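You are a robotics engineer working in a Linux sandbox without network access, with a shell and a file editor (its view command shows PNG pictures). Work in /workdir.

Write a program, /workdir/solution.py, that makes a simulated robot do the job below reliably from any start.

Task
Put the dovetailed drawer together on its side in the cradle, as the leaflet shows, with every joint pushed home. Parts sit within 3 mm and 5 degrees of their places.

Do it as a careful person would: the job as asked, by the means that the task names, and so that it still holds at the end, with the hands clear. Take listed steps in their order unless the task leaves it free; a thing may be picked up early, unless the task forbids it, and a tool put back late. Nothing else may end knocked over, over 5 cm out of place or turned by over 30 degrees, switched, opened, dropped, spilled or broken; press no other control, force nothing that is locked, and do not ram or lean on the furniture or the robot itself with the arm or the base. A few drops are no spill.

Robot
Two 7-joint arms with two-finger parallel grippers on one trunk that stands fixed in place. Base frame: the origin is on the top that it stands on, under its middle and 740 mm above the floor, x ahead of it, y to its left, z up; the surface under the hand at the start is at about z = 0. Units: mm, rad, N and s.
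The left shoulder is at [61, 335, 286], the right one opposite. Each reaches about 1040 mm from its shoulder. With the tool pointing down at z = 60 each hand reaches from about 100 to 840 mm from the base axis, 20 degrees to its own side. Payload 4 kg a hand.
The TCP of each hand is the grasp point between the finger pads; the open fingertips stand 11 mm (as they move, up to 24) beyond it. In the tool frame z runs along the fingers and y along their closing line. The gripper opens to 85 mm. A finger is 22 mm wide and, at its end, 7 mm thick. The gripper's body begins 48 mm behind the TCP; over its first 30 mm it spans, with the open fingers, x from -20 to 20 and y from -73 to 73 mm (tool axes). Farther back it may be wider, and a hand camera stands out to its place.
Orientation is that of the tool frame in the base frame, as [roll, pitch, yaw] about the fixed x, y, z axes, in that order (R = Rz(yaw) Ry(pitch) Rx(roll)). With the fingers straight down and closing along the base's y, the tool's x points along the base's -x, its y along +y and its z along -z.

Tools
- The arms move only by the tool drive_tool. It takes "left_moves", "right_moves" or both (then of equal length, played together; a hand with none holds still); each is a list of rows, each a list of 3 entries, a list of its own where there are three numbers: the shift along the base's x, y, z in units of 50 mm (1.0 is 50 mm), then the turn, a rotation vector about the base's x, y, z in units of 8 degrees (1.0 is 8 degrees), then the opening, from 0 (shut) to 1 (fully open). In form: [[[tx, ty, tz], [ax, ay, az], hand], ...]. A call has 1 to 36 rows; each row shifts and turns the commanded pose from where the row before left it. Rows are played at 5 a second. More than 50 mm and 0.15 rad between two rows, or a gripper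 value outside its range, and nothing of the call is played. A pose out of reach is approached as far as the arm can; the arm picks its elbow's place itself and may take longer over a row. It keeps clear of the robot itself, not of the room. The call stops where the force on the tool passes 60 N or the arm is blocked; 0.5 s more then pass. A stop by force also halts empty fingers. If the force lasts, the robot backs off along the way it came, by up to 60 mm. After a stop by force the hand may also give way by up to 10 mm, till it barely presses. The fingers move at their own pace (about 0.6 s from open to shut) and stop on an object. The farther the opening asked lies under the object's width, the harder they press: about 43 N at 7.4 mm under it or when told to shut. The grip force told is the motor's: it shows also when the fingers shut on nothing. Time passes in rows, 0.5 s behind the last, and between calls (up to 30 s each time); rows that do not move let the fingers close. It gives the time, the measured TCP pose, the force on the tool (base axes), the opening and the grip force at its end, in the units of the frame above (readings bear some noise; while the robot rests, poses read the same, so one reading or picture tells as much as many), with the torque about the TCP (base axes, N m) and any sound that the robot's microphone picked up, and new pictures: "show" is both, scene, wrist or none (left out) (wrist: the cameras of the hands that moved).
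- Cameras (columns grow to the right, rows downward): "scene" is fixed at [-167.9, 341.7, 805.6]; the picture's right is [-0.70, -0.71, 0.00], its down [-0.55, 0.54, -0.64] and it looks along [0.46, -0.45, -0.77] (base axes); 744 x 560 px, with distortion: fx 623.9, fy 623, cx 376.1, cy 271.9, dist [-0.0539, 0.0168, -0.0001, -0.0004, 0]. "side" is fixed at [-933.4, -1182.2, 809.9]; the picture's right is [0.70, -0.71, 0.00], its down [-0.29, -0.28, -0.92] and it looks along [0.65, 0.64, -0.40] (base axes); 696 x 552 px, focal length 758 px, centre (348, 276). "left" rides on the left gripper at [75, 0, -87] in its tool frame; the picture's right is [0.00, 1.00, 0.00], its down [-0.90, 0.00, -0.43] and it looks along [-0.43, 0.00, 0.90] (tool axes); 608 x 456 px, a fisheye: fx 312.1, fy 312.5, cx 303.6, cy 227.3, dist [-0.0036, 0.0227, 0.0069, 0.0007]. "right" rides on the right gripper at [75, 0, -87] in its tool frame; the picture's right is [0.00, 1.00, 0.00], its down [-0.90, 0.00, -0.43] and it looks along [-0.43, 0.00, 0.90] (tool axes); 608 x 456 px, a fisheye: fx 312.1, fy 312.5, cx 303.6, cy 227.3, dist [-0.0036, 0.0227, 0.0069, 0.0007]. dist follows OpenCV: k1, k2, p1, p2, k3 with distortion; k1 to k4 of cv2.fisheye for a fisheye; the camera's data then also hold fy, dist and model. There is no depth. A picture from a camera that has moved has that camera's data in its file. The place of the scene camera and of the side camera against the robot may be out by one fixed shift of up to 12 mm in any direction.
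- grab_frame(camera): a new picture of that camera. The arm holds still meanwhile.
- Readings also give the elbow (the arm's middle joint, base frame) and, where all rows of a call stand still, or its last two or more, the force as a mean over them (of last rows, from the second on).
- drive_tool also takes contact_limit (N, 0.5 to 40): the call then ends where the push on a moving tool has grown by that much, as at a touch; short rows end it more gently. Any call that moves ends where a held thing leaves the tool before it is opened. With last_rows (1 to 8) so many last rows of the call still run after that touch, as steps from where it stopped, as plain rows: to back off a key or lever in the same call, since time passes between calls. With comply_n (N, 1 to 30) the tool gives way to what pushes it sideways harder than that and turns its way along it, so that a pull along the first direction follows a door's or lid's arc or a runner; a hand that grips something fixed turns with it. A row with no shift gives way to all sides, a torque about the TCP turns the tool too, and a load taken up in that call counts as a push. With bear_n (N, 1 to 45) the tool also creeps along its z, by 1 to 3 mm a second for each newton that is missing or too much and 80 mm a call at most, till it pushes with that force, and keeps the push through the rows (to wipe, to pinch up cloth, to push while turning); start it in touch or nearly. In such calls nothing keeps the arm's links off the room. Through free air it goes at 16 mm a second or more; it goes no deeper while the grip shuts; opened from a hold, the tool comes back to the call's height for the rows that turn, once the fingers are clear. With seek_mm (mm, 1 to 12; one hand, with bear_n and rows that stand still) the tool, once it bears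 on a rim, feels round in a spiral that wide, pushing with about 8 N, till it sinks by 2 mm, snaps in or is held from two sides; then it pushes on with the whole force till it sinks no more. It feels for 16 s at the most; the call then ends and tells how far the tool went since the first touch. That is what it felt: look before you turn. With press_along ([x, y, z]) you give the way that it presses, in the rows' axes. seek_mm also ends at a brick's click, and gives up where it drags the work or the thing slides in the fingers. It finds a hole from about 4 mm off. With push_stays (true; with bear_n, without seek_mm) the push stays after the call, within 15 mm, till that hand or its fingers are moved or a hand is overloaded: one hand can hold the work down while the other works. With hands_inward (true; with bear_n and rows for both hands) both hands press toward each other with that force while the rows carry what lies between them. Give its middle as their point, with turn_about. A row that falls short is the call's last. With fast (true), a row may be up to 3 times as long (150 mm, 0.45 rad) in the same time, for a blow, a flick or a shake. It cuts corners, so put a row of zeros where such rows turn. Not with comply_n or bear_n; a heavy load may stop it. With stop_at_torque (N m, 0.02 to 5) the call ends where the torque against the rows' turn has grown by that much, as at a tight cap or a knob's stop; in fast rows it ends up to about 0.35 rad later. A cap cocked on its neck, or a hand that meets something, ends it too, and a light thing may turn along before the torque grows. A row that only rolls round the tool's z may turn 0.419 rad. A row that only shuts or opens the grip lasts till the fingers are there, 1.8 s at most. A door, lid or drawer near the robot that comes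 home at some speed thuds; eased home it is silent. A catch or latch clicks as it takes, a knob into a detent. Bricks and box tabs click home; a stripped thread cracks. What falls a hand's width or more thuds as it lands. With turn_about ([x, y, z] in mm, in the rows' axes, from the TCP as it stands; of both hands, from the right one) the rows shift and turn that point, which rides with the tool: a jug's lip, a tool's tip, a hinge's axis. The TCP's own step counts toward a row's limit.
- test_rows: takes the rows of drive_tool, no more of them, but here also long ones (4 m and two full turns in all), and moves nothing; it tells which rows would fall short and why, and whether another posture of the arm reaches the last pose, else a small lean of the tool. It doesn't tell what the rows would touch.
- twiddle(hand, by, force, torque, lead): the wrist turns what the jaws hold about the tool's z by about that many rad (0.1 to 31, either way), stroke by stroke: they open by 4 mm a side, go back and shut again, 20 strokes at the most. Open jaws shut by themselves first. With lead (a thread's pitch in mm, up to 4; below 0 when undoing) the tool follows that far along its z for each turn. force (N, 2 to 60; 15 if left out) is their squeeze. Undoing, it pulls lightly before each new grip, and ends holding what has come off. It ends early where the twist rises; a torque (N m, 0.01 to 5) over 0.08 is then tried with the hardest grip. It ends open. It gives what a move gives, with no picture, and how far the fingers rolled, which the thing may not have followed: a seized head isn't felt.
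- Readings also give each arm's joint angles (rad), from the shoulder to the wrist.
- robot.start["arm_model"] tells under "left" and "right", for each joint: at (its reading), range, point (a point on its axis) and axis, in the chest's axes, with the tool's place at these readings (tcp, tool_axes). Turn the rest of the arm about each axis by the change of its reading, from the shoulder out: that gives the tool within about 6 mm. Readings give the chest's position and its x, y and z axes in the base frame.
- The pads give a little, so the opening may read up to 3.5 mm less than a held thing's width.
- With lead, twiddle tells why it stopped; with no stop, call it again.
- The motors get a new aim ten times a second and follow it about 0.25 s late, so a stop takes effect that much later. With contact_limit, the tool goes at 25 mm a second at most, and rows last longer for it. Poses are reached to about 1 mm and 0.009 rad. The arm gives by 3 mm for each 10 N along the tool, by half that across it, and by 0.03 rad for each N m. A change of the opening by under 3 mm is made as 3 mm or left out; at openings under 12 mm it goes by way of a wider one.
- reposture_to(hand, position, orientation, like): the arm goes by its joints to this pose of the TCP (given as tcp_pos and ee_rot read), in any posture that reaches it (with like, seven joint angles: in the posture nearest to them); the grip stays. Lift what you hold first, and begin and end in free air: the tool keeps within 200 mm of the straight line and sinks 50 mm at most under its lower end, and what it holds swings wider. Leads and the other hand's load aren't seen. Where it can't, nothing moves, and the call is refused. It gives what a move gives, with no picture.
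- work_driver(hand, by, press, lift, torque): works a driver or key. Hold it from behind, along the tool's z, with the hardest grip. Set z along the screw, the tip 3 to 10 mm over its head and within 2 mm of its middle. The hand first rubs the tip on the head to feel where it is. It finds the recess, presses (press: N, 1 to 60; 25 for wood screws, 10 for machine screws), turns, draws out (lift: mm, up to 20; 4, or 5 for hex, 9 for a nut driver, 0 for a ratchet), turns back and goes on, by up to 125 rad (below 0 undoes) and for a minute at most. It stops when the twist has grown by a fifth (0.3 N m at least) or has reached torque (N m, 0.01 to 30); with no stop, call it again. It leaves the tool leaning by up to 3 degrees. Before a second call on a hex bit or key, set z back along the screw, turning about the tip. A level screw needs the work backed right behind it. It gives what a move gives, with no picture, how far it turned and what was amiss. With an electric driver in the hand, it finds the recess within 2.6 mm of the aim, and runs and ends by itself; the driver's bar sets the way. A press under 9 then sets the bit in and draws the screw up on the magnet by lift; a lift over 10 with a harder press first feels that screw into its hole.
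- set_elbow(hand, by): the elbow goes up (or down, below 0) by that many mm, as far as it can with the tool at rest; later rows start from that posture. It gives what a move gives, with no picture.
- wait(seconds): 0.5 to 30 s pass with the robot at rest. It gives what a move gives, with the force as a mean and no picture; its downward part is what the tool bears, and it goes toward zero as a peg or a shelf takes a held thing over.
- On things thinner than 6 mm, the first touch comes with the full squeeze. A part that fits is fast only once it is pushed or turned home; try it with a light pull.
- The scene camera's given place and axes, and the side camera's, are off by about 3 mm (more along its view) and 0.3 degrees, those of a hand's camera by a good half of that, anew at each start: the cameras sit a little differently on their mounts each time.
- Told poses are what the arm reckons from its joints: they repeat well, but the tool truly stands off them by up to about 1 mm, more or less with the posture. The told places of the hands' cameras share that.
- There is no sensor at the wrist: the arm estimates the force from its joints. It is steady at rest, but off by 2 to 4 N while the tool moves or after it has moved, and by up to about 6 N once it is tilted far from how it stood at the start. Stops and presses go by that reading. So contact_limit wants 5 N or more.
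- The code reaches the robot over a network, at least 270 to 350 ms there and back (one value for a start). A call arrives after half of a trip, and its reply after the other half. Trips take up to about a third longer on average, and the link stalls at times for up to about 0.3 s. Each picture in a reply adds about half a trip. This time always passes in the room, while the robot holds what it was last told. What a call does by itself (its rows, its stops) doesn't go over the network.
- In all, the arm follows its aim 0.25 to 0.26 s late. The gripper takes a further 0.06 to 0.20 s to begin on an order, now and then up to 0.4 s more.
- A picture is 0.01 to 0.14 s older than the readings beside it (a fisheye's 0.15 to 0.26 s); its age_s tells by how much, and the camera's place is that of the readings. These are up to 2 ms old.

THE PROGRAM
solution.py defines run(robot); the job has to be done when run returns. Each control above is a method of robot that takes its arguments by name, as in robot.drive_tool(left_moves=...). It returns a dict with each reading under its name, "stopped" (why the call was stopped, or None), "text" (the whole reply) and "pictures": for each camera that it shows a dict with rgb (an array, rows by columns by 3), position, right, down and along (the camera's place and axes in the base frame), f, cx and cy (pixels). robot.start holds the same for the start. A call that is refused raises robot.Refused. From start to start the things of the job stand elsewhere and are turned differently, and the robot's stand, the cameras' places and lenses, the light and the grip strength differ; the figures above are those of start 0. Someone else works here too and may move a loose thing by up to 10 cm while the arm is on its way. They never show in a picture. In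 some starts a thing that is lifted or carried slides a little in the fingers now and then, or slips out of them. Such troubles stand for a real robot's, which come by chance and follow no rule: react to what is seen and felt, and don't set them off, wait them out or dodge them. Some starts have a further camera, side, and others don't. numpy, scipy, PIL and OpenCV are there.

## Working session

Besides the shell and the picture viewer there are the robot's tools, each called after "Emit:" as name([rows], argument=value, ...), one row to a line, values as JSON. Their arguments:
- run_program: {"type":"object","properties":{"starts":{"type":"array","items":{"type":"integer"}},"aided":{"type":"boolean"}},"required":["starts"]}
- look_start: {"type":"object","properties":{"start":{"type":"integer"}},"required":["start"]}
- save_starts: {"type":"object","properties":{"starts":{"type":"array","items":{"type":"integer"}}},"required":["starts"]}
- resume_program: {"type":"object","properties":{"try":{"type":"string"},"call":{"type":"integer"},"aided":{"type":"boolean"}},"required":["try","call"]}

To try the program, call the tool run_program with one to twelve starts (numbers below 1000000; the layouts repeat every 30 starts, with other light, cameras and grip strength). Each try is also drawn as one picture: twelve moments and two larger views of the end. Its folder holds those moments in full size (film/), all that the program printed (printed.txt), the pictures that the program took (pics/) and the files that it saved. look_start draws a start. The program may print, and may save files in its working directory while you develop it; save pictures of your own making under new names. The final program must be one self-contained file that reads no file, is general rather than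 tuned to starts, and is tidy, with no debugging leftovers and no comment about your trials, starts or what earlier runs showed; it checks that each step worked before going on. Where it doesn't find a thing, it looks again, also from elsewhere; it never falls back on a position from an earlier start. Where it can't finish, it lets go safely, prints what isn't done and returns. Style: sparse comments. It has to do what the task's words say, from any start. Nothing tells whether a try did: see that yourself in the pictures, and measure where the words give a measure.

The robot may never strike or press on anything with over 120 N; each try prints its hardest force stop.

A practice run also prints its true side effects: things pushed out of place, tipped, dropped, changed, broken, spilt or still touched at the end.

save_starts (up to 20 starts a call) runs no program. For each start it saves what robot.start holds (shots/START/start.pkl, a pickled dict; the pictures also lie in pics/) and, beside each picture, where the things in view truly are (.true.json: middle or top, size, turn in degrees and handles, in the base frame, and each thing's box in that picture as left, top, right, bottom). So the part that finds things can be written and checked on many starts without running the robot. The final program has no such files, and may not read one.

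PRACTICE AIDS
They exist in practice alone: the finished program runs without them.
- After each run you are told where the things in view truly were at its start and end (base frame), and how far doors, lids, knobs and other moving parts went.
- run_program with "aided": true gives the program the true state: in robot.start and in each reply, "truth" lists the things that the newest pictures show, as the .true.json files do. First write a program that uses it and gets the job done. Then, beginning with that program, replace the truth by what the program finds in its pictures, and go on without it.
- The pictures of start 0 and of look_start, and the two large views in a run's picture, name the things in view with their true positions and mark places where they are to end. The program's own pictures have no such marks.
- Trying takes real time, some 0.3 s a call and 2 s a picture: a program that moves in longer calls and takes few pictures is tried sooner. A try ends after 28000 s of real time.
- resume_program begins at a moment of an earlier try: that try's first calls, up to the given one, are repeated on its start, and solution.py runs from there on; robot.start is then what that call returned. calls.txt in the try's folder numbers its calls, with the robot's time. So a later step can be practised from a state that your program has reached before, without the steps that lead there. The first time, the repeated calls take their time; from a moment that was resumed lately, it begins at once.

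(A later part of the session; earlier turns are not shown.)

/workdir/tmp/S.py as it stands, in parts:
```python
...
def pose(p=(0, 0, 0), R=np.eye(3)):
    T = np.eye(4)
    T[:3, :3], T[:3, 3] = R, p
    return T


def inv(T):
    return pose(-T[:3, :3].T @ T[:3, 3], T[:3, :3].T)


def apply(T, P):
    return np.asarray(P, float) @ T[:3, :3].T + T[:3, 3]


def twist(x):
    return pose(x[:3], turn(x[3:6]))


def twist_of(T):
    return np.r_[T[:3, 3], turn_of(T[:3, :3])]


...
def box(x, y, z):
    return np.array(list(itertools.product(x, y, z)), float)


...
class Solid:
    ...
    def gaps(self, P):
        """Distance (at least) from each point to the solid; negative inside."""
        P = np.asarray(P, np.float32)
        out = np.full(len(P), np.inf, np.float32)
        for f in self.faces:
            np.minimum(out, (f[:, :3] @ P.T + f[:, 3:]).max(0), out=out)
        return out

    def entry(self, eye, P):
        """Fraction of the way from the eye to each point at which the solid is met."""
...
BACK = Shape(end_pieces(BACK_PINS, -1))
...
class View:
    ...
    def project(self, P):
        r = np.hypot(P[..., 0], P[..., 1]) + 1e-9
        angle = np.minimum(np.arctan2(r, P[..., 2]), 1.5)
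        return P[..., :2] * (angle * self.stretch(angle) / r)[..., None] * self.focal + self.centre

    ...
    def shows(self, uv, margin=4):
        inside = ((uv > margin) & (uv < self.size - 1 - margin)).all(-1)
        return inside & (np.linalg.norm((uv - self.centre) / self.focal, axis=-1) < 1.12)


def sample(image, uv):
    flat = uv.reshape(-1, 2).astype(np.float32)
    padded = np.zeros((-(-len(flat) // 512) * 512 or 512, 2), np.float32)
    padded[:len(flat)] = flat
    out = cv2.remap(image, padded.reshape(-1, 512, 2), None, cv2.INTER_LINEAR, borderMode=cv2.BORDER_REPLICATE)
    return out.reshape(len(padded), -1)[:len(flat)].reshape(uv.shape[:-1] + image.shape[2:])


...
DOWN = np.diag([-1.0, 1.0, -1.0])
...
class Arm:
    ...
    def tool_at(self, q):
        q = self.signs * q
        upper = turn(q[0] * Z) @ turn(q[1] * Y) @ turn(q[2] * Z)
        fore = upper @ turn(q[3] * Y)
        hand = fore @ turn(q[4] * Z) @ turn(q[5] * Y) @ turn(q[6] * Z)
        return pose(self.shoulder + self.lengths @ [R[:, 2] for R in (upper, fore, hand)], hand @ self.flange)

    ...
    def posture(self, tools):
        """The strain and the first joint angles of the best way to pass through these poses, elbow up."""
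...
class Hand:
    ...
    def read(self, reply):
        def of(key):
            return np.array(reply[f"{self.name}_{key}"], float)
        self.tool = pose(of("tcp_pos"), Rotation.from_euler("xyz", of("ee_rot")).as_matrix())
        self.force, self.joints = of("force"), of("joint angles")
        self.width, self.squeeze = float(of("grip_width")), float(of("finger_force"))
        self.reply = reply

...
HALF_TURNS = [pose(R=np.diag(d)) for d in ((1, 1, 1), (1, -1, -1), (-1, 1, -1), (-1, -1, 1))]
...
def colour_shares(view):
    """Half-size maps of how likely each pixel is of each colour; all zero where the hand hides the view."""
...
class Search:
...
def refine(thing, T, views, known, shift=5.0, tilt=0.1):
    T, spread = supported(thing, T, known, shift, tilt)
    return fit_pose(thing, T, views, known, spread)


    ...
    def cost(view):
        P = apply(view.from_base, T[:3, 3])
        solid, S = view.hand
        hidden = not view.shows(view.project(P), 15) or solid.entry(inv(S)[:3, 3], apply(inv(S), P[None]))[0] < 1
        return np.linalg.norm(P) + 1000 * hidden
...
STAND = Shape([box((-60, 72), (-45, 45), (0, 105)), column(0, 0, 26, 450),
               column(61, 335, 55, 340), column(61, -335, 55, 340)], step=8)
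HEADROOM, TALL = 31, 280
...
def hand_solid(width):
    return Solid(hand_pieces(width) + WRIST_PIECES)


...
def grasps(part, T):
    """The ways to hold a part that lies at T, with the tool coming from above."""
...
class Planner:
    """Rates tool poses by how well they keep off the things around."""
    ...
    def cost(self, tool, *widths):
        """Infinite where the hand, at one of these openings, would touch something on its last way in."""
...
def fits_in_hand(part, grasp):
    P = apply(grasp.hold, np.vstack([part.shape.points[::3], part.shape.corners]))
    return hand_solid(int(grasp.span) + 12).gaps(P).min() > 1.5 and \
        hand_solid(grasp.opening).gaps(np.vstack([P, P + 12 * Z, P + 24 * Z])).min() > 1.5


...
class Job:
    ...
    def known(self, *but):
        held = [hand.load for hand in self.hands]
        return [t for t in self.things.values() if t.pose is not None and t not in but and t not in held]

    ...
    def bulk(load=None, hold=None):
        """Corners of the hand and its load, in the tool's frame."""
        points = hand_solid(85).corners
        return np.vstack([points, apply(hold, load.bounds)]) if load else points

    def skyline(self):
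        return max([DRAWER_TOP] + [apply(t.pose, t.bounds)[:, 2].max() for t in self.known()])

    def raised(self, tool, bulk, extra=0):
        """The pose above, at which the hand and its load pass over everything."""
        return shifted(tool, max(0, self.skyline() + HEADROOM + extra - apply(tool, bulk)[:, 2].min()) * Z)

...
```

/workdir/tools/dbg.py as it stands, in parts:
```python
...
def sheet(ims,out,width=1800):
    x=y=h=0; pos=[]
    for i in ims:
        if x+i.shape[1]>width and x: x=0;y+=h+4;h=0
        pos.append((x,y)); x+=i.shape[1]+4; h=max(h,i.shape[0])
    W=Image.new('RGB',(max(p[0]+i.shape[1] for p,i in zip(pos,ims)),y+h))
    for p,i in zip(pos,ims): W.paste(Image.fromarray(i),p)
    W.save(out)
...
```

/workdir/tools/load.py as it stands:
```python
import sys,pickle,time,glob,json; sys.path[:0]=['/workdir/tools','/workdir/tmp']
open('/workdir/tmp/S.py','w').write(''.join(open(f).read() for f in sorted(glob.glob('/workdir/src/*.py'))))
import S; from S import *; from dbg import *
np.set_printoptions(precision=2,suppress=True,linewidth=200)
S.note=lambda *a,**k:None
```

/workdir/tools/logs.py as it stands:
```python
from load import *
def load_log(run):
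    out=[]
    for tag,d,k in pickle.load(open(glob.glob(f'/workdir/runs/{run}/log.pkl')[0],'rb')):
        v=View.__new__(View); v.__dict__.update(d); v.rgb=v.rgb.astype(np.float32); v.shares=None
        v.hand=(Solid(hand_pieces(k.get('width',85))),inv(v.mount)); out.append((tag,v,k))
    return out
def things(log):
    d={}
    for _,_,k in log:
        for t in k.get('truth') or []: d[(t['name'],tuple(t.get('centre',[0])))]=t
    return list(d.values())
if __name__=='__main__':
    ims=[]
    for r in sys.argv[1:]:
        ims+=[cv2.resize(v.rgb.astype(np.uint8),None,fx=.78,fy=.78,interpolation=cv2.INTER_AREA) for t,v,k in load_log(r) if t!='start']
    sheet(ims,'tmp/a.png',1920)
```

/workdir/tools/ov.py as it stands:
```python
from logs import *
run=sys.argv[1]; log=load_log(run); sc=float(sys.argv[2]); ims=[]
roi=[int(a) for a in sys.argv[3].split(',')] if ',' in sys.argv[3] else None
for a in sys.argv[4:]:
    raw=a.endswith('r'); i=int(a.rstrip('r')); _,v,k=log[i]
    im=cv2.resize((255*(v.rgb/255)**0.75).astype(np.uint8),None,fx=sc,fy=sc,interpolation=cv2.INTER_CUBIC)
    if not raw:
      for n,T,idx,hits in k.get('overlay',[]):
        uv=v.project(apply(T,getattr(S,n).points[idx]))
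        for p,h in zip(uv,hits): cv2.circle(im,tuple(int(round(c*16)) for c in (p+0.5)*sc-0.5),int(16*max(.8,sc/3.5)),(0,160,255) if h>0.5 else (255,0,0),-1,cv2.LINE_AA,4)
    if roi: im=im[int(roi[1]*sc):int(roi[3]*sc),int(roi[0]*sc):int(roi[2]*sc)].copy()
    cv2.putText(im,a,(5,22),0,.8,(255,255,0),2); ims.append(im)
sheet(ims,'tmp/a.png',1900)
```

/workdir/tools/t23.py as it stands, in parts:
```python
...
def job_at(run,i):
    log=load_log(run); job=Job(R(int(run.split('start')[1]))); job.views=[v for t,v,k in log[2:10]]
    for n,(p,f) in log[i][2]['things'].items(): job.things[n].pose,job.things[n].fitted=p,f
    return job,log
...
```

View /workdir/tmp/a.png

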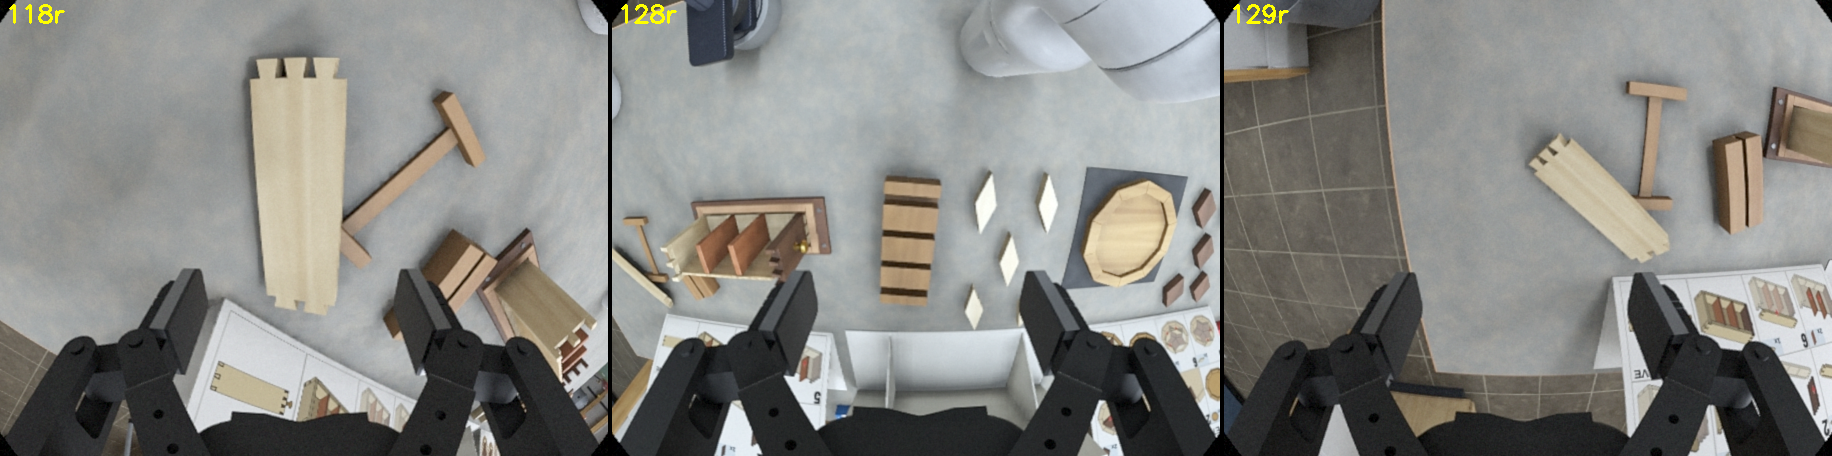

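```bash
cd /workdir && export OMP_NUM_THREADS=1 OPENBLAS_NUM_THREADS=1 && sed -n '/^#108 v42/,/^#156 v45/p' runs/037_start195/notes.txt | cut -c1-120 | head -40; cat > tools/t31.py <<'EOF'
from t23 import *
from collections import Counter
job,log=job_at('037_start174',132); part=job.things['upper side']; print(twist_of(part.pose),part.pose[2,:3], apply(part.pose,part.shape.corners)[:,2].min())
planner=Planner(part,job.known(part)); C=Counter()
for g in grasps(part,part.pose):
    T=part.pose@inv(g.hold); low=min(apply(T,hand_solid(int(w)).corners)[:,2].min() for w in (g.span,g.opening))
    c=planner.cost(T,g.opening,g.span)
    C[(round(g.span,1),g.cost>=6,'low' if low<.8 else 'inf' if c==np.inf else 'nofit' if not fits_in_hand(part,g) else 'ok')]+=1
    if abs(g.hold[0,0])<.05 and abs(T[:3,0]@part.pose[:3,1])>.99 and T[0,0]<0: print(g.span,T[:3,3],T[:3,2],'%.1f'%low,c)
print(C)
job,log=job_at('037_start195',42); hand=job.hands[1]; part=job.things['front']
a=twist(np.array([190,90,22,.266,-.485,1.014]))@inv(pose(R=DOWN)); hold=inv(a)@part.pose
b=twist(np.array([173,-122,29+45,-.546,.946,.946]))@inv(pose(R=DOWN)); bulk=job.bulk(part,hold)
for extra in (0,45,90,135):
    s,e=job.raised(a,bulk,extra),job.raised(b,bulk,extra); q0,q=hand.arm.posture([s])[1],hand.arm.posture([e,b])[1]
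    swept=np.array([apply(hand.arm.tool_at(a),bulk) for a in np.linspace(q0,q,16)])
    print(q0,q,swept[...,2].min(),job.skyline(),[int(STAND.gaps(s).min()) for s in swept],swept[swept[...,2]<TALL][:,0].max(initial=0),swept[[0,-1],:,0].max())
EOF
python tools/t31.py
```

```text
#108 v42 grip front width=55.90 squeeze=42.50 force=[-0.5  0.7  2.8]
#111 v42 via left share=0.50 y=-15.14 spin=0.97
#112 v42 swing left extra=0 t=617.50
#113 v42 via left share=0.25 y=35.89 spin=1.07
#114 v42 via left share=0.75 y=-60.26 spin=0.98
#115 v42 SETBACK the place for the front is out of reach 
#116 v42 swing left extra=0 t=627.20
#117 v43 slip front firm=q0.20 n345 x=[-0.57 -0.    6.91] best=q0.61 n388 bx=[  1.43   1.01 -67.3 ] moved=True
#119 v43 down front off=[-0.24 0.11 -0.60 | 1 1 0] f=[ 0.3 -3.  -2.9]
#125 v43 swing left extra=90 t=658.50
#127 v43 swing right extra=135 t=675.60
#128 v43 STOP out of reach f=[-1.2  1.   1.7]
#129 v43 STOP out of reach f=[-1.3  2.6  0. ]
#131 v43 via right share=0.50 y=-302.05 spin=-3.06
#131 v43 via right share=0.25 y=-302.08 spin=-1.65
#132 v43 swing right extra=0 t=685.50
#136 v43 swing right extra=135 t=701.90
#137 v43 STOP out of reach f=[-0.8  1.1  0.7]
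#138 v43 via right share=0.50 y=-301.85 spin=2.94
#139 v43 swing right extra=0 t=712.60
#142 v43 via right share=0.25 y=-308.20 spin=-2.71
#143 v43 swing right extra=0 t=719.10
#146 v43 via right share=0.75 y=-305.18 spin=-1.28
#147 v43 swing right extra=0 t=727.60
#149 v43 STOP out of reach f=[ 0.7  1.2 -0.7]
#151 v43 via right share=0.50 y=-302.90 spin=3.11
#151 v43 via right share=0.25 y=-303.35 spin=-2.01
#151 v43 via right share=0.75 y=-302.45 spin=1.96
#151 v43 via right share=0.50 y=-232.90 spin=-0.43
#153 v43 swing right extra=0 t=738.50
#155 v44 swing right extra=0 t=742.60
#156 v45 accept front ok=True fit=q0.80 c0.82 m0.80 n887 pose=[167.79 -232.51 5.93 | 1517 407 423]
[ 436.26 -376.68   18.44    0.54   -0.2     2.38] [ 0.43 -0.    0.9 ] 0.9220883056412745
56.000000000000114 [ 494.24 -319.77   33.83] [-0.32  0.28 -0.9 ] 1.5 inf
56.000000000000114 [ 492.46 -318.21   29.45] [-0.32  0.28 -0.9 ] -2.9 inf
56.000000000000114 [ 490.51 -316.51   24.03] [-0.32  0.28 -0.9 ] -8.3 inf
56.000000000000114 [ 476.52 -340.14   33.83] [-0.32  0.28 -0.9 ] 1.5 inf
56.000000000000114 [ 474.74 -338.58   29.43] [-0.32  0.28 -0.9 ] -2.9 inf
56.000000000000114 [ 472.8  -336.89   24.01] [-0.32  0.28 -0.9 ] -8.3 inf
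56.000000000000114 [ 458.8  -360.51   33.83] [-0.32  0.28 -0.9 ] 1.5 inf
56.000000000000114 [ 457.02 -358.95   29.41] [-0.32  0.28 -0.9 ] -2.9 inf
56.000000000000114 [ 455.08 -357.26   24.  ] [-0.32  0.28 -0.9 ] -8.3 inf
56.000000000000114 [ 441.09 -380.88   33.83] [-0.32  0.28 -0.9 ] 1.5 inf
56.000000000000114 [ 439.3  -379.33   29.39] [-0.32  0.28 -0.9 ] -2.9 inf
56.000000000000114 [ 437.36 -377.63   23.98] [-0.32  0.28 -0.9 ] -8.4 inf
56.000000000000114 [ 423.37 -401.25   33.83] [-0.32  0.28 -0.9 ] 1.5 inf
56.000000000000114 [ 421.58 -399.7    29.38] [-0.32  0.28 -0.9 ] -3.0 inf
56.000000000000114 [ 419.64 -398.     23.96] [-0.32  0.28 -0.9 ] -8.4 inf
56.000000000000114 [ 405.65 -421.63   33.83] [-0.32  0.28 -0.9 ] 1.5 inf
56.000000000000114 [ 403.86 -420.07   29.36] [-0.32  0.28 -0.9 ] -3.0 inf
56.000000000000114 [ 401.92 -418.37   23.94] [-0.32  0.28 -0.9 ] -8.4 inf
56.000000000000114 [ 387.93 -442.     33.83] [-0.32  0.28 -0.9 ] 1.5 inf
56.000000000000114 [ 386.14 -440.44   29.34] [-0.32  0.28 -0.9 ] -3.0 inf
56.000000000000114 [ 384.2  -438.75   23.93] [-0.32  0.28 -0.9 ] -8.4 inf
55.71546868564167 [ 436.26 -376.68   22.4 ] [ 0.  0. -1.] 2.8 0.7237086051205159
Counter({(np.float64(56.0), np.False_, 'low'): 308, (np.float64(56.0), np.False_, 'inf'): 70, (np.float64(55.7), np.True_, 'ok'): 6})
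[1.44 0.39 0.   1.99 0.34 1.21 0.47] [ 0.73  0.58  0.    2.24  1.57 -1.01 -0.38] 74.70327364504001 129 [43, 57, 71, 84, 98, 112, 123, 128, 134, 142, 141, 127, 110, 89, 76, 68] 374.9957841779912 357.06188046144
[1.44 0.31 0.   1.92 0.33 1.35 0.52] [ 1.38  0.62  0.91  2.2   1.56 -1.51 -0.55] 135.6304139806656 129 [44, 59, 74, 89, 104, 120, 132, 145, 161, 178, 170, 155, 132, 107, 90, 99] 415.2336700782656 357.06188043503363Traceback (most recent call last):
  File "/workdir/tools/t31.py", line 16, in <module>
    swept=np.array([apply(hand.arm.tool_at(a),bulk) for a in np.linspace(q0,q,16)])
                                                             ~~~~~~~~~~~^^^^^^^^^
    delta = np.subtract(stop, start, dtype=type(dt))
TypeError: unsupported operand type(s) for -: 'NoneType' and 'float'
```

```bash
cd /workdir && export OMP_NUM_THREADS=1 OPENBLAS_NUM_THREADS=1 && cat > tools/t32.py <<'EOF'
from t23 import *
import re
def flips(run,name,idx,ref):
    job,log=job_at(run,ref); part=job.things[name]; known=job.known(part); out=[]
    for i in idx:
        v=log[i][1]; f0=refine(part,part.pose,[v],known,3,.03)
        fs=[refine(part,f0.pose@f,[v],known,1,.02) for f in HALF_TURNS]
        out.append('%d:%.0f '%(i,fs[0].evidence)+'/'.join('%+.0f'%(f.evidence-fs[0].evidence) for f in fs[1:]))
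    print(run[4:],name,' '.join(out))
flips('037_start195','front',range(49,54),53)
for run in sorted(glob.glob('runs/03[47]*')):
    for m in re.finditer(r'v(\d+) grip (front|back|upper side)',open(run+'/notes.txt').read()):
        i=int(m[1])
        if run[-3:] in ('195','174','165'): continue
        flips(run[5:],m[2],[i-1,i],i)
EOF
python tools/t32.py
```

```text
start195 front 49:150 -90/+6/-92 50:148 -76/+8/-68 51:161 -116/+9/-114 52:152 -29/+7/-27 53:138 -25/+1/-25
start151 front 10:162 -31/-4/-32 11:140 -29/-1/-28
start151 back 17:120 -26/-7/-25 18:111 -18/-3/-15
start151 back 35:115 -23/-4/-19 36:95 -20/-1/-15
start151 upper side 80:201 -289/-164/-128 81:135 -213/-157/-59
start153 front 10:149 -30/-4/-30 11:138 -27/+0/-26
start153 back 26:123 -19/+0/-21 27:95 -16/+0/-20
start153 upper side 78:194 -266/-156/-113 79:187 -260/-159/-103
start156 front 10:150 -29/-5/-30 11:136 -25/-3/-26
start156 back 17:119 -27/-2/-23 18:103 -17/-1/-13
start156 upper side 45:195 -262/-152/-110 46:187 -244/-156/-89
start157 front 10:158 -38/-7/-38 11:140 -22/-3/-23
start157 back 17:119 -27/-7/-23 18:109 -21/-3/-17
start157 upper side 45:183 -262/-153/-108 46:177 -262/-157/-106
start158 front 10:141 -31/-2/-31 11:125 -22/-1/-24
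start158 front 23:223 -144/-127/-145 24:189 -120/-101/-120
start158 front 40:74 +1/+1/-1 41:72 -0/-0/-0
start158 front 46:145 -32/-5/-31 47:128 -24/-2/-24
start158 back 54:105 -22/-5/-21 55:89 -22/-3/-18
start158 upper side 99:194 -288/-162/-125 100:151 -239/-159/-82
start159 front 10:75 -32/-22/-35 11:75 -29/-10/-30
start159 back 28:104 -20/-6/-20 29:80 -12/+1/-14
start159 upper side 71:133 -220/-157/-64 72:126 -216/-155/-63
start160 front 10:143 -36/-5/-37 11:137 -32/-0/-31
start160 back 18:116 -24/-5/-24 19:110 -25/-2/-20
start160 upper side 46:203 -273/-152/-121 47:200 -279/-154/-126
start163 front 10:79 +12/+1/+14 11:79 +1/-0/+1
start163 front 10:94 +4/+1/+13 11:80 +1/-0/+1
start163 front 16:169 -29/+11/-27 17:55 +1/+1/+0
start163 front 22:123 -9/+1/-8 23:123 -27/+0/-27
start163 front 28:149 -30/-7/-30 29:142 -23/+1/-25
start163 back 36:118 -28/-5/-27 37:102 -24/-2/-21
start163 upper side 70:186 -261/-155/-108 71:181 -261/-157/-105
start163 upper side 85:190 -261/-159/-109 86:178 -257/-155/-101
start182 front 10:81 -32/-13/-36 11:87 -41/-9/-41
start182 back 17:121 -22/-4/-22 18:108 -19/-3/-16
start182 upper side 45:214 -261/-153/-109 46:228 -279/-156/-126
start184 front 10:144 -26/+0/-27 11:130 -22/+0/-24
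start184 back 21:116 -28/-5/-25 22:103 -20/-4/-16
start184 upper side 49:195 -255/-153/-104 50:185 -255/-158/-98
start185 front 10:155 -33/-6/-30 11:148 -31/-2/-32
start185 back 17:121 -21/-4/-18 18:108 -14/-2/-13
start185 upper side 45:215 -276/-152/-123 46:183 -245/-157/-91
start187 front 10:158 -30/-5/-33 11:140 -22/-3/-21
start187 back 17:112 -28/-5/-23 18:105 -19/-3/-16
start187 upper side 45:188 -265/-157/-112 46:179 -261/-158/-105
start191 front 10:155 -37/-5/-35 11:143 -31/+2/-30
start191 back 17:125 -25/-5/-25 18:108 -17/-1/-15
start191 upper side 45:190 -261/-154/-109 46:176 -255/-158/-99
start192 front 10:90 -5/-15/-35 11:80 -31/-12/-32
start192 back 17:121 -21/-5/-23 18:104 -15/-4/-15
start192 upper side 56:208 -266/-154/-114 57:174 -252/-157/-98
start194 front 10:71 -28/-12/-35 11:81 -25/-9/-29
start194 back 17:126 -21/-1/-24 18:113 -20/-3/-23
start194 upper side 45:214 -274/-153/-121 46:195 -269/-154/-114
start194 upper side 60:219 -277/-153/-126 61:207 -272/-155/-117
start194 upper side 75:197 -258/-156/-106 76:192 -262/-158/-106
```

```bash
cd /workdir && export OMP_NUM_THREADS=1 OPENBLAS_NUM_THREADS=1 && grep -E "front" runs/037_start174/notes.txt | head -48 | cut -c1-170; python tools/ov.py 037_start174 1 x 31 33r 34r 60 61r 63r
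```

```text
#19 v9 accept front ok=True fit=q0.81 c0.76 m0.81 n1464 pose=[219.12 166.45 27.84 | -1721 773 1723]
#19 v9 plan front hand=left span=12.00 direct=False start=[239.26 143.89 46.11 | 1 1 2299] end=[190.00 -22.23 46.29 | 0 -0 1571]
#21 v10 accept front ok=True fit=q0.82 c0.89 m0.82 n210 pose=[218.03 166.55 27.93 | -1722 774 1722]
#21 v10 approach front off=[-0.09 0.75 0.79 | 1 1 0]
#22 v11 accept front ok=True fit=q0.82 c0.87 m0.82 n422 pose=[218.45 166.35 28.08 | -1722 774 1722]
#22 v11 approach front off=[-0.14 -0.18 -0.43 | -0 0 0]
#25 v11 grip front width=12.00 squeeze=27.70 force=[ 2.1  1.7 -0.2]
#29 v12 slip front firm=q0.63 n111 x=[-0.11 -0.45  7.87] best=q0.63 n111 bx=[-0.11 -0.45  7.87] moved=False
#31 v12 down front off=[-0.34 0.23 -0.30 | 3 -1 2] f=[-0.3  2.9 -1.1]
#38 v15 accept front ok=True fit=q0.76 c0.74 m0.76 n1334 pose=[189.69 7.50 28.96 | 1209 1210 -1213]
#38 v15 plan front hand=left span=12.00 direct=False start=[189.78 22.63 47.62 | 411 -408 1528] end=[184.67 80.00 44.23 | 0 1047 -0]
#40 v16 accept front ok=True fit=q0.84 c0.91 m0.84 n225 pose=[189.73 8.05 28.28 | 1209 1206 -1213]
#40 v16 approach front off=[0.68 0.04 -0.56 | -0 -2 3]
#41 v17 accept front ok=False fit=q0.43 c0.48 m0.29 n449 pose=[189.73 7.66 28.07 | 1208 1206 -1213]
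#41 v17 approach front off=[0.00 0.00 0.00 | 0 0 0]
#41 v17 SETBACK the front isn't where it was seen 
#64 v28 accept front ok=True fit=q0.72 c0.81 m0.72 n1529 pose=[148.70 89.14 29.04 | 1216 1213 -1205]
#64 v28 plan front hand=left span=12.00 direct=False start=[148.70 119.25 45.68 | 618 -621 1480] end=[204.22 -103.79 29.12 | -206 767 496]
#66 v29 accept front ok=True fit=q0.86 c0.93 m0.86 n261 pose=[148.05 89.94 28.51 | 1207 1205 -1211]
#66 v29 approach front off=[0.54 -0.65 -0.79 | -0 -11 -1]
#67 v30 accept front ok=True fit=q0.86 c0.91 m0.86 n516 pose=[148.31 89.53 28.83 | 1207 1206 -1212]
#67 v30 approach front off=[-0.31 0.27 0.40 | 0 0 -1]
#70 v30 grip front width=12.00 squeeze=27.90 force=[ 1.7 -0.8  2.7]
#75 v31 slip front firm=q0.08 n114 x=[0.08 0.19 0.87] best=q0.08 n114 bx=[0.08 0.19 0.87] moved=False
#77 v31 down front off=[-0.30 0.42 2.05 | -1 -6 -1] f=[ 1.2  0.9 -1.3]
#86 v34 accept front ok=False fit=q0.45 c0.62 m0.40 n1106 pose=[188.57 -113.06 59.36 | -3 -4 533]
#86 v34 SETBACK the front didn't stay where it was put 
#108 v45 accept front ok=True fit=q0.82 c0.84 m0.82 n1519 pose=[173.68 -122.52 59.49 | 3028 820 -0]
#108 v45 plan front hand=left span=12.00 direct=False start=[173.64 -122.33 105.01 | -1331 -365 -2305] end=[214.00 -210.48 28.00 | -410 410 1532]
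#112 v46 accept front ok=True fit=q0.80 c0.80 m0.80 n183 pose=[172.36 -122.51 59.43 | 3030 823 0]
#112 v46 approach front off=[-1.14 -0.67 0.05 | 3 1 -2]
#113 v47 accept front ok=True fit=q0.84 c0.82 m0.84 n318 pose=[172.30 -123.22 59.57 | 3025 847 0]
#113 v47 approach front off=[-0.42 0.58 -0.14 | 1 0 -15]
#116 v47 grip front width=12.00 squeeze=27.50 force=[-0.5  0.  -0.6]
#117 v47 SETBACK the place for the front is out of reach 
#118 v47 SETBACK the place for the front is out of reach 
#118 v47 SETBACK the place for the front is out of reach 
#118 v47 SETBACK the place for the front is out of reach 
#120 v48 slip front firm=q0.79 n111 x=[-0.35 -0.58  2.2 ] best=q0.79 n111 bx=[-0.35 -0.58  2.2 ] moved=False
#122 v48 down front off=[-0.99 -0.04 0.29 | 2 2 -1] f=[ 0.2 -0.4  0.4]
#131 v51 accept front ok=True fit=q0.79 c0.82 m0.79 n1060 pose=[165.96 -40.11 28.19 | 412 -1533 415]
#131 v51 plan front hand=left span=12.00 direct=False start=[192.04 -24.89 47.55 | 67 -258 524] end=[205.12 106.18 47.31 | 137 -237 1041]
#135 v52 accept front ok=True fit=q0.78 c0.86 m0.78 n202 pose=[166.31 -39.94 28.02 | 412 -1531 414]
#135 v52 approach front off=[-0.17 -0.02 -0.38 | -0 2 -1]
#136 v53 accept front ok=True fit=q0.81 c0.91 m0.81 n399 pose=[166.57 -39.41 28.17 | 417 -1529 408]
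#136 v53 approach front off=[0.15 0.32 -0.50 | -0 -0 -7]
#139 v53 grip front width=12.00 squeeze=27.90 force=[ 0.1  0.4 -1.2]
#141 v54 slip front firm=q0.61 n136 x=[ 1.52  0.48 -3.87] best=q0.78 n136 bx=[  0.15   1.43 -42.78] moved=True
```

View /workdir/tmp/a.png

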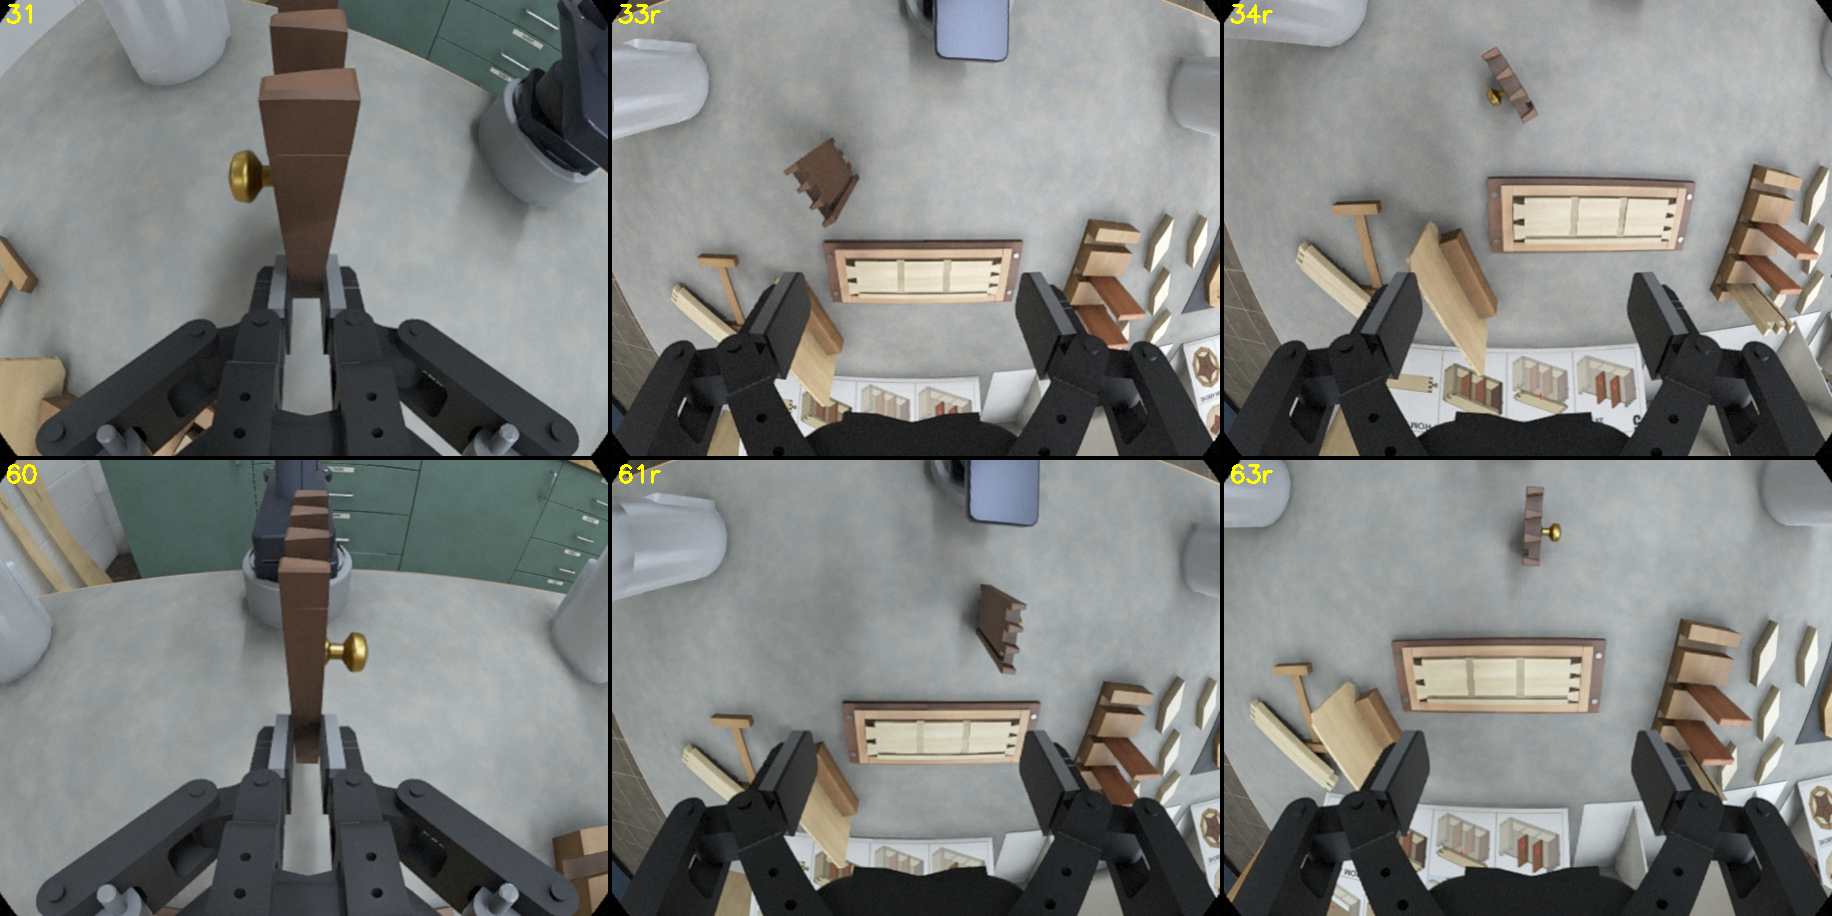

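```bash
cd /workdir && export OMP_NUM_THREADS=1 OPENBLAS_NUM_THREADS=1 && cat > tools/zoom.py <<'EOF'
# zoom.py RUN PART REFVIEW v1 v2 ... : crops round a part
from logs import *
log=load_log(sys.argv[1]); T=log[int(sys.argv[3])][2]['things'][sys.argv[2]][0]; ims=[]
for a in sys.argv[4:]:
    v=log[int(a)][1]; P=apply(v.from_base,T[:3,3]); c=v.project(P); r=min(110,75*312/np.linalg.norm(P))
    im=cv2.getRectSubPix((255*(v.rgb/255)**.6).astype(np.uint8),(int(2*r),int(2*r)),tuple(map(float,c)))
    im=cv2.resize(im,(380,380),interpolation=cv2.INTER_CUBIC); cv2.putText(im,a,(5,22),0,.8,(255,255,0),2); ims.append(im)
sheet(ims,'tmp/a.png',1900)
EOF
python tools/zoom.py 037_start174 front 10 6 7 9 10 11; cp tmp/a.png tmp/b.png; python tools/zoom.py 037_start174 front 16 13 14 15 16 17; python -c "
import cv2,numpy as np
cv2.imwrite('tmp/a.png',np.vstack([cv2.imread('tmp/b.png'),cv2.imread('tmp/a.png')]))"; grep front runs/034_start174/notes.txt | grep -v "approach\|slip" | head -14 | cut -c1-160
```

```text
#19 v9 accept front ok=True fit=q0.83 c0.76 m0.83 n1479 pose=[218.91 166.50 27.78 | 1723 -772 1722]
#19 v9 plan front hand=right span=12.00 direct=False start=[249.11 132.64 44.15 | 331 738 -797] end=[190.00 -119.58 104.70 | -614 -614 -1482]
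#23 v10 accept front ok=True fit=q0.84 c0.81 m0.84 n220 pose=[218.98 165.08 27.75 | 1722 -760 1718]
#24 v11 accept front ok=True fit=q0.82 c0.82 m0.82 n424 pose=[218.94 165.19 27.57 | 1720 -763 1720]
#27 v11 grip front width=12.00 squeeze=28.20 force=[1.  1.1 1.2]
#34 v12 down front off=[0.39 0.17 1.30 | 3 -0 3] f=[-1.1 -1.1  0.8]
#41 v15 accept front ok=True fit=q0.79 c0.76 m0.79 n1307 pose=[190.53 -135.02 59.13 | 2218 2222 -4]
#41 v15 SETBACK there is no way to take hold of the front 
#62 v26 accept front ok=True fit=q0.83 c0.76 m0.83 n1716 pose=[190.45 -135.28 59.17 | 2219 2220 -5]
#62 v26 SETBACK there is no way to take hold of the front 
#83 v37 accept front ok=True fit=q0.80 c0.76 m0.80 n1538 pose=[190.54 -135.02 59.11 | 2219 2222 -5]
#83 v37 SETBACK there is no way to take hold of the front 
#104 v48 accept front ok=True fit=q0.77 c0.77 m0.77 n1637 pose=[190.27 -135.54 59.25 | 2220 2219 -3]
#104 v48 SETBACK there is no way to take hold of the front 
```

View /workdir/tmp/a.png

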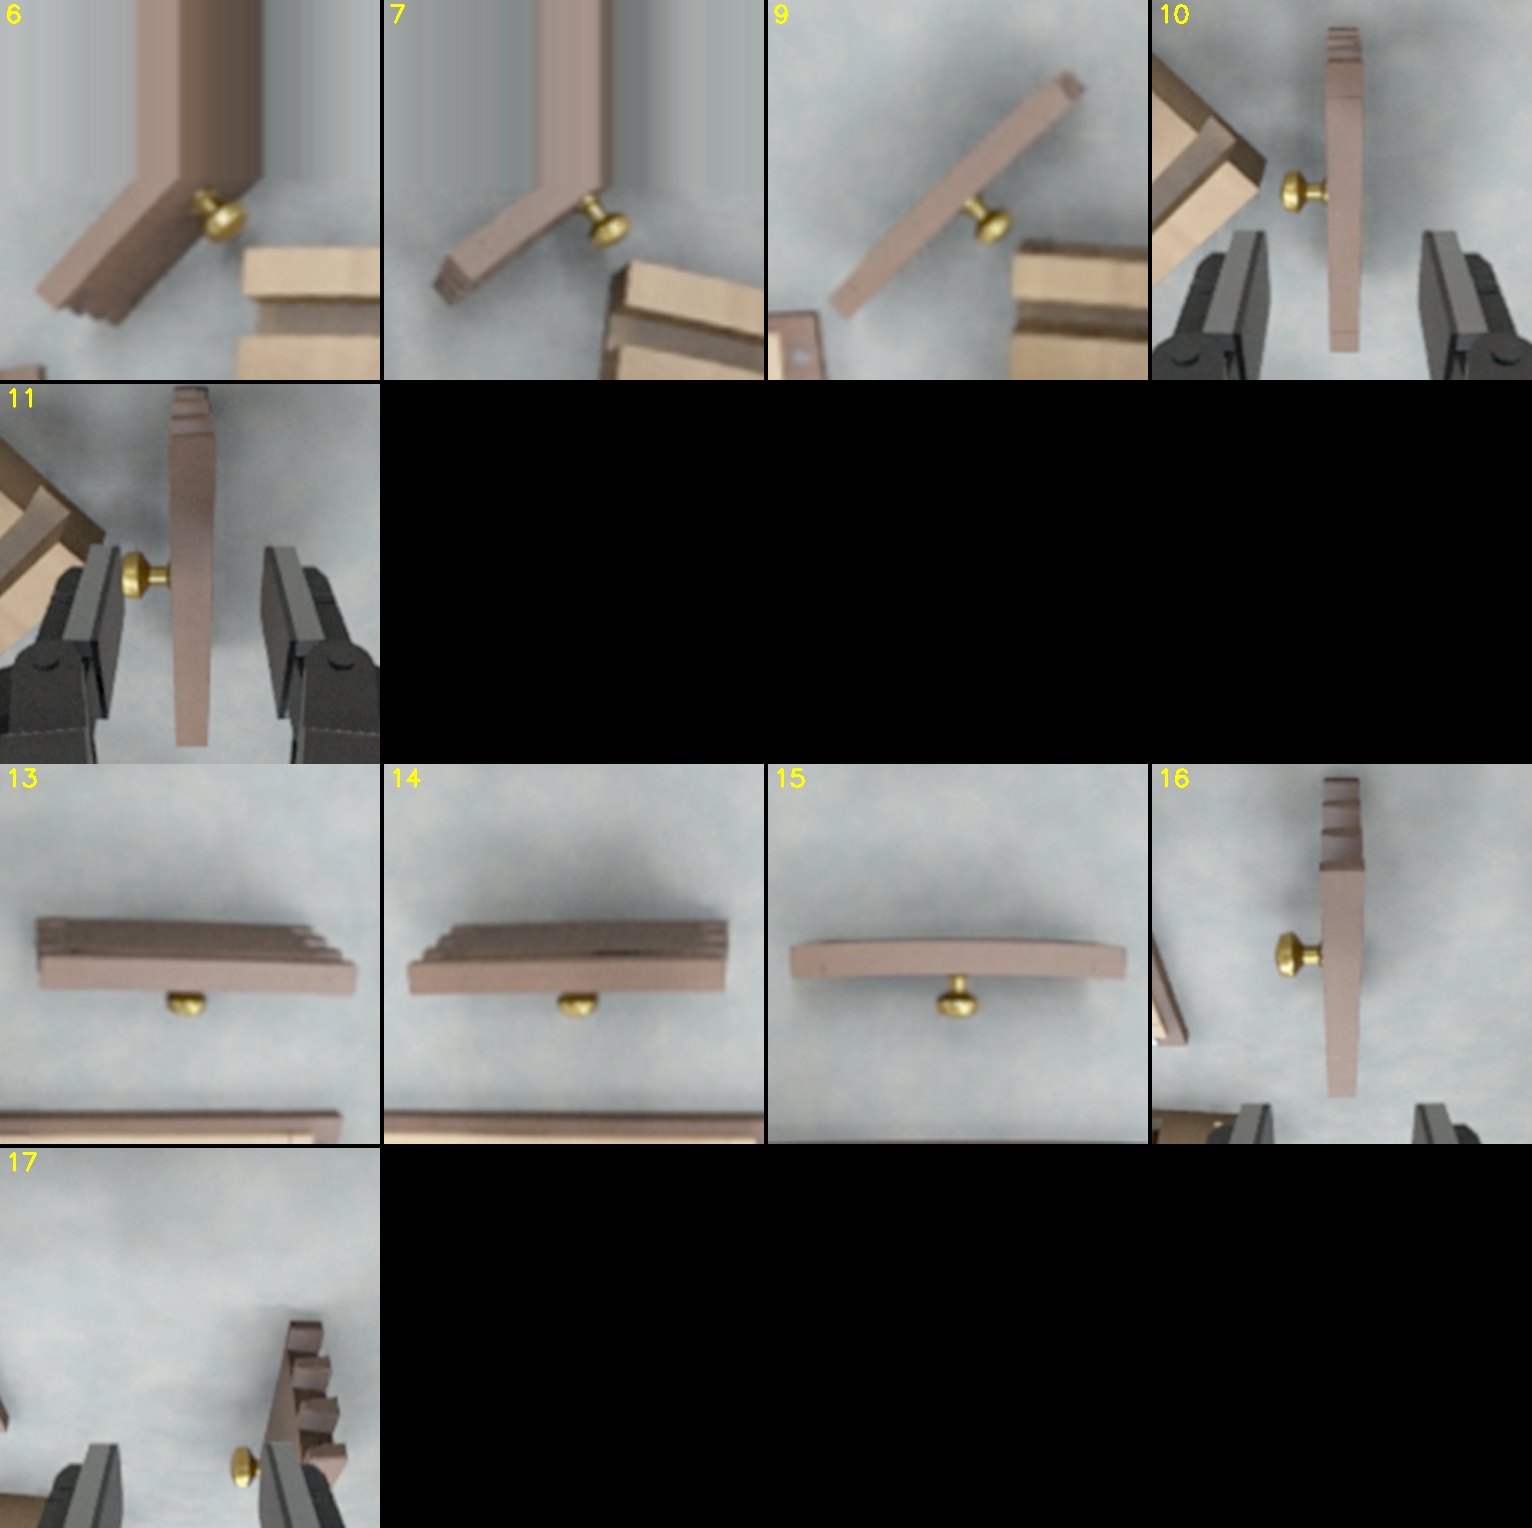

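```bash
cd /workdir && export OMP_NUM_THREADS=1 OPENBLAS_NUM_THREADS=1 && cat > tools/t34.py <<'EOF'
from logs import *
for run in sorted(glob.glob('runs/03[47]*')):
    if run[-3:] in ('174','163','165','195'): continue
    log=load_log(run[5:]); T=log[10][2]['things']['front'][0]; out=[]; sh={}
    for i in range(2,11):
        v=log[i][1]; C=v.from_base@T; P=box((-4,0,4),(19,22),(-4,0,4)); eye=inv(C)[:3,3]
        uv=v.project(apply(C,P)); ok=v.shows(uv)&(BACK.entry(eye,P)>1)&(v.hand[0].entry(inv(v.hand[1])[:3,3],apply(inv(v.hand[1])@C,P))>1)
        if ok.sum()<9: continue
        s=colour_shares(v); rgb=cv2.resize(v.rgb,None,fx=.5,fy=.5,interpolation=cv2.INTER_AREA); L=np.log(rgb+3); col=np.dstack([L[...,1],L[...,0]-L[...,1],L[...,1]-L[...,2]])
        top=np.median(col[s['grey']>.9],0); out.append(sample(col.astype(np.float32),uv[ok]/2)-top)
        for n in s: sh.setdefault(n,[]).append(sample(s[n],uv[ok]/2).mean())
    o=np.vstack(out); print(run[-3:],len(out),[np.quantile(o[:,k],(.1,.5,.9)).round(2) for k in range(3)],{n[:3]:round(float(np.mean(a)),2) for n,a in sh.items() if np.mean(a)>.05})
EOF
python tools/t34.py
```

```text
151 3 [array([-0.81, -0.44,  0.13]), array([0.07, 0.2 , 0.32]), array([0.33, 0.65, 1.03])] {'map': 0.43, 'bee': 0.47, 'che': 0.07}
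153 5 [array([-0.74, -0.27,  0.09]), array([0.11, 0.16, 0.27]), array([0.33, 0.49, 0.69])] {'map': 0.46, 'bee': 0.47}
156 5 [array([-0.78, -0.44, -0.07]), array([0.13, 0.21, 0.29]), array([0.34, 0.63, 0.81])] {'map': 0.36, 'bee': 0.56}
157 4 [array([-0.86, -0.43,  0.02]), array([0.11, 0.21, 0.29]), array([0.39, 0.65, 0.87])] {'map': 0.43, 'bee': 0.5, 'che': 0.06}
158 5 [array([-0.7 , -0.47, -0.27]), array([0.13, 0.21, 0.26]), array([0.41, 0.66, 0.82])] {'map': 0.35, 'bee': 0.56}
159 8 [array([-0.72, -0.42, -0.11]), array([0.15, 0.24, 0.3 ]), array([0.49, 0.7 , 0.88])] {'map': 0.28, 'bee': 0.58, 'che': 0.07}
160 5 [array([-0.49, -0.2 ,  0.01]), array([0.1 , 0.15, 0.24]), array([0.28, 0.44, 0.69])] {'map': 0.54, 'bee': 0.4}
182 3 [array([-0.43, -0.21,  0.06]), array([0.09, 0.16, 0.24]), array([0.34, 0.54, 0.68])] {'map': 0.51, 'bee': 0.42}
184 3 [array([-0.8 , -0.3 ,  0.13]), array([0.09, 0.17, 0.32]), array([0.29, 0.49, 0.89])] {'map': 0.52, 'bee': 0.41}
185 6 [array([-0.5 , -0.22,  0.13]), array([0.09, 0.17, 0.27]), array([0.33, 0.56, 0.81])] {'map': 0.45, 'bee': 0.46}
187 4 [array([-0.66, -0.37,  0.02]), array([0.14, 0.21, 0.29]), array([0.41, 0.67, 0.9 ])] {'map': 0.34, 'bee': 0.56, 'che': 0.07}
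191 5 [array([-0.6 , -0.19,  0.18]), array([0.11, 0.19, 0.26]), array([0.37, 0.58, 0.75])] {'map': 0.36, 'bee': 0.54, 'che': 0.06}
192 3 [array([-0.57, -0.35,  0.11]), array([0.04, 0.19, 0.28]), array([0.31, 0.62, 0.85])] {'map': 0.49, 'bee': 0.44}
194 2 [array([-0.51, -0.34,  0.1 ]), array([0.1 , 0.18, 0.25]), array([0.35, 0.52, 0.77])] {'map': 0.42, 'bee': 0.49}
```

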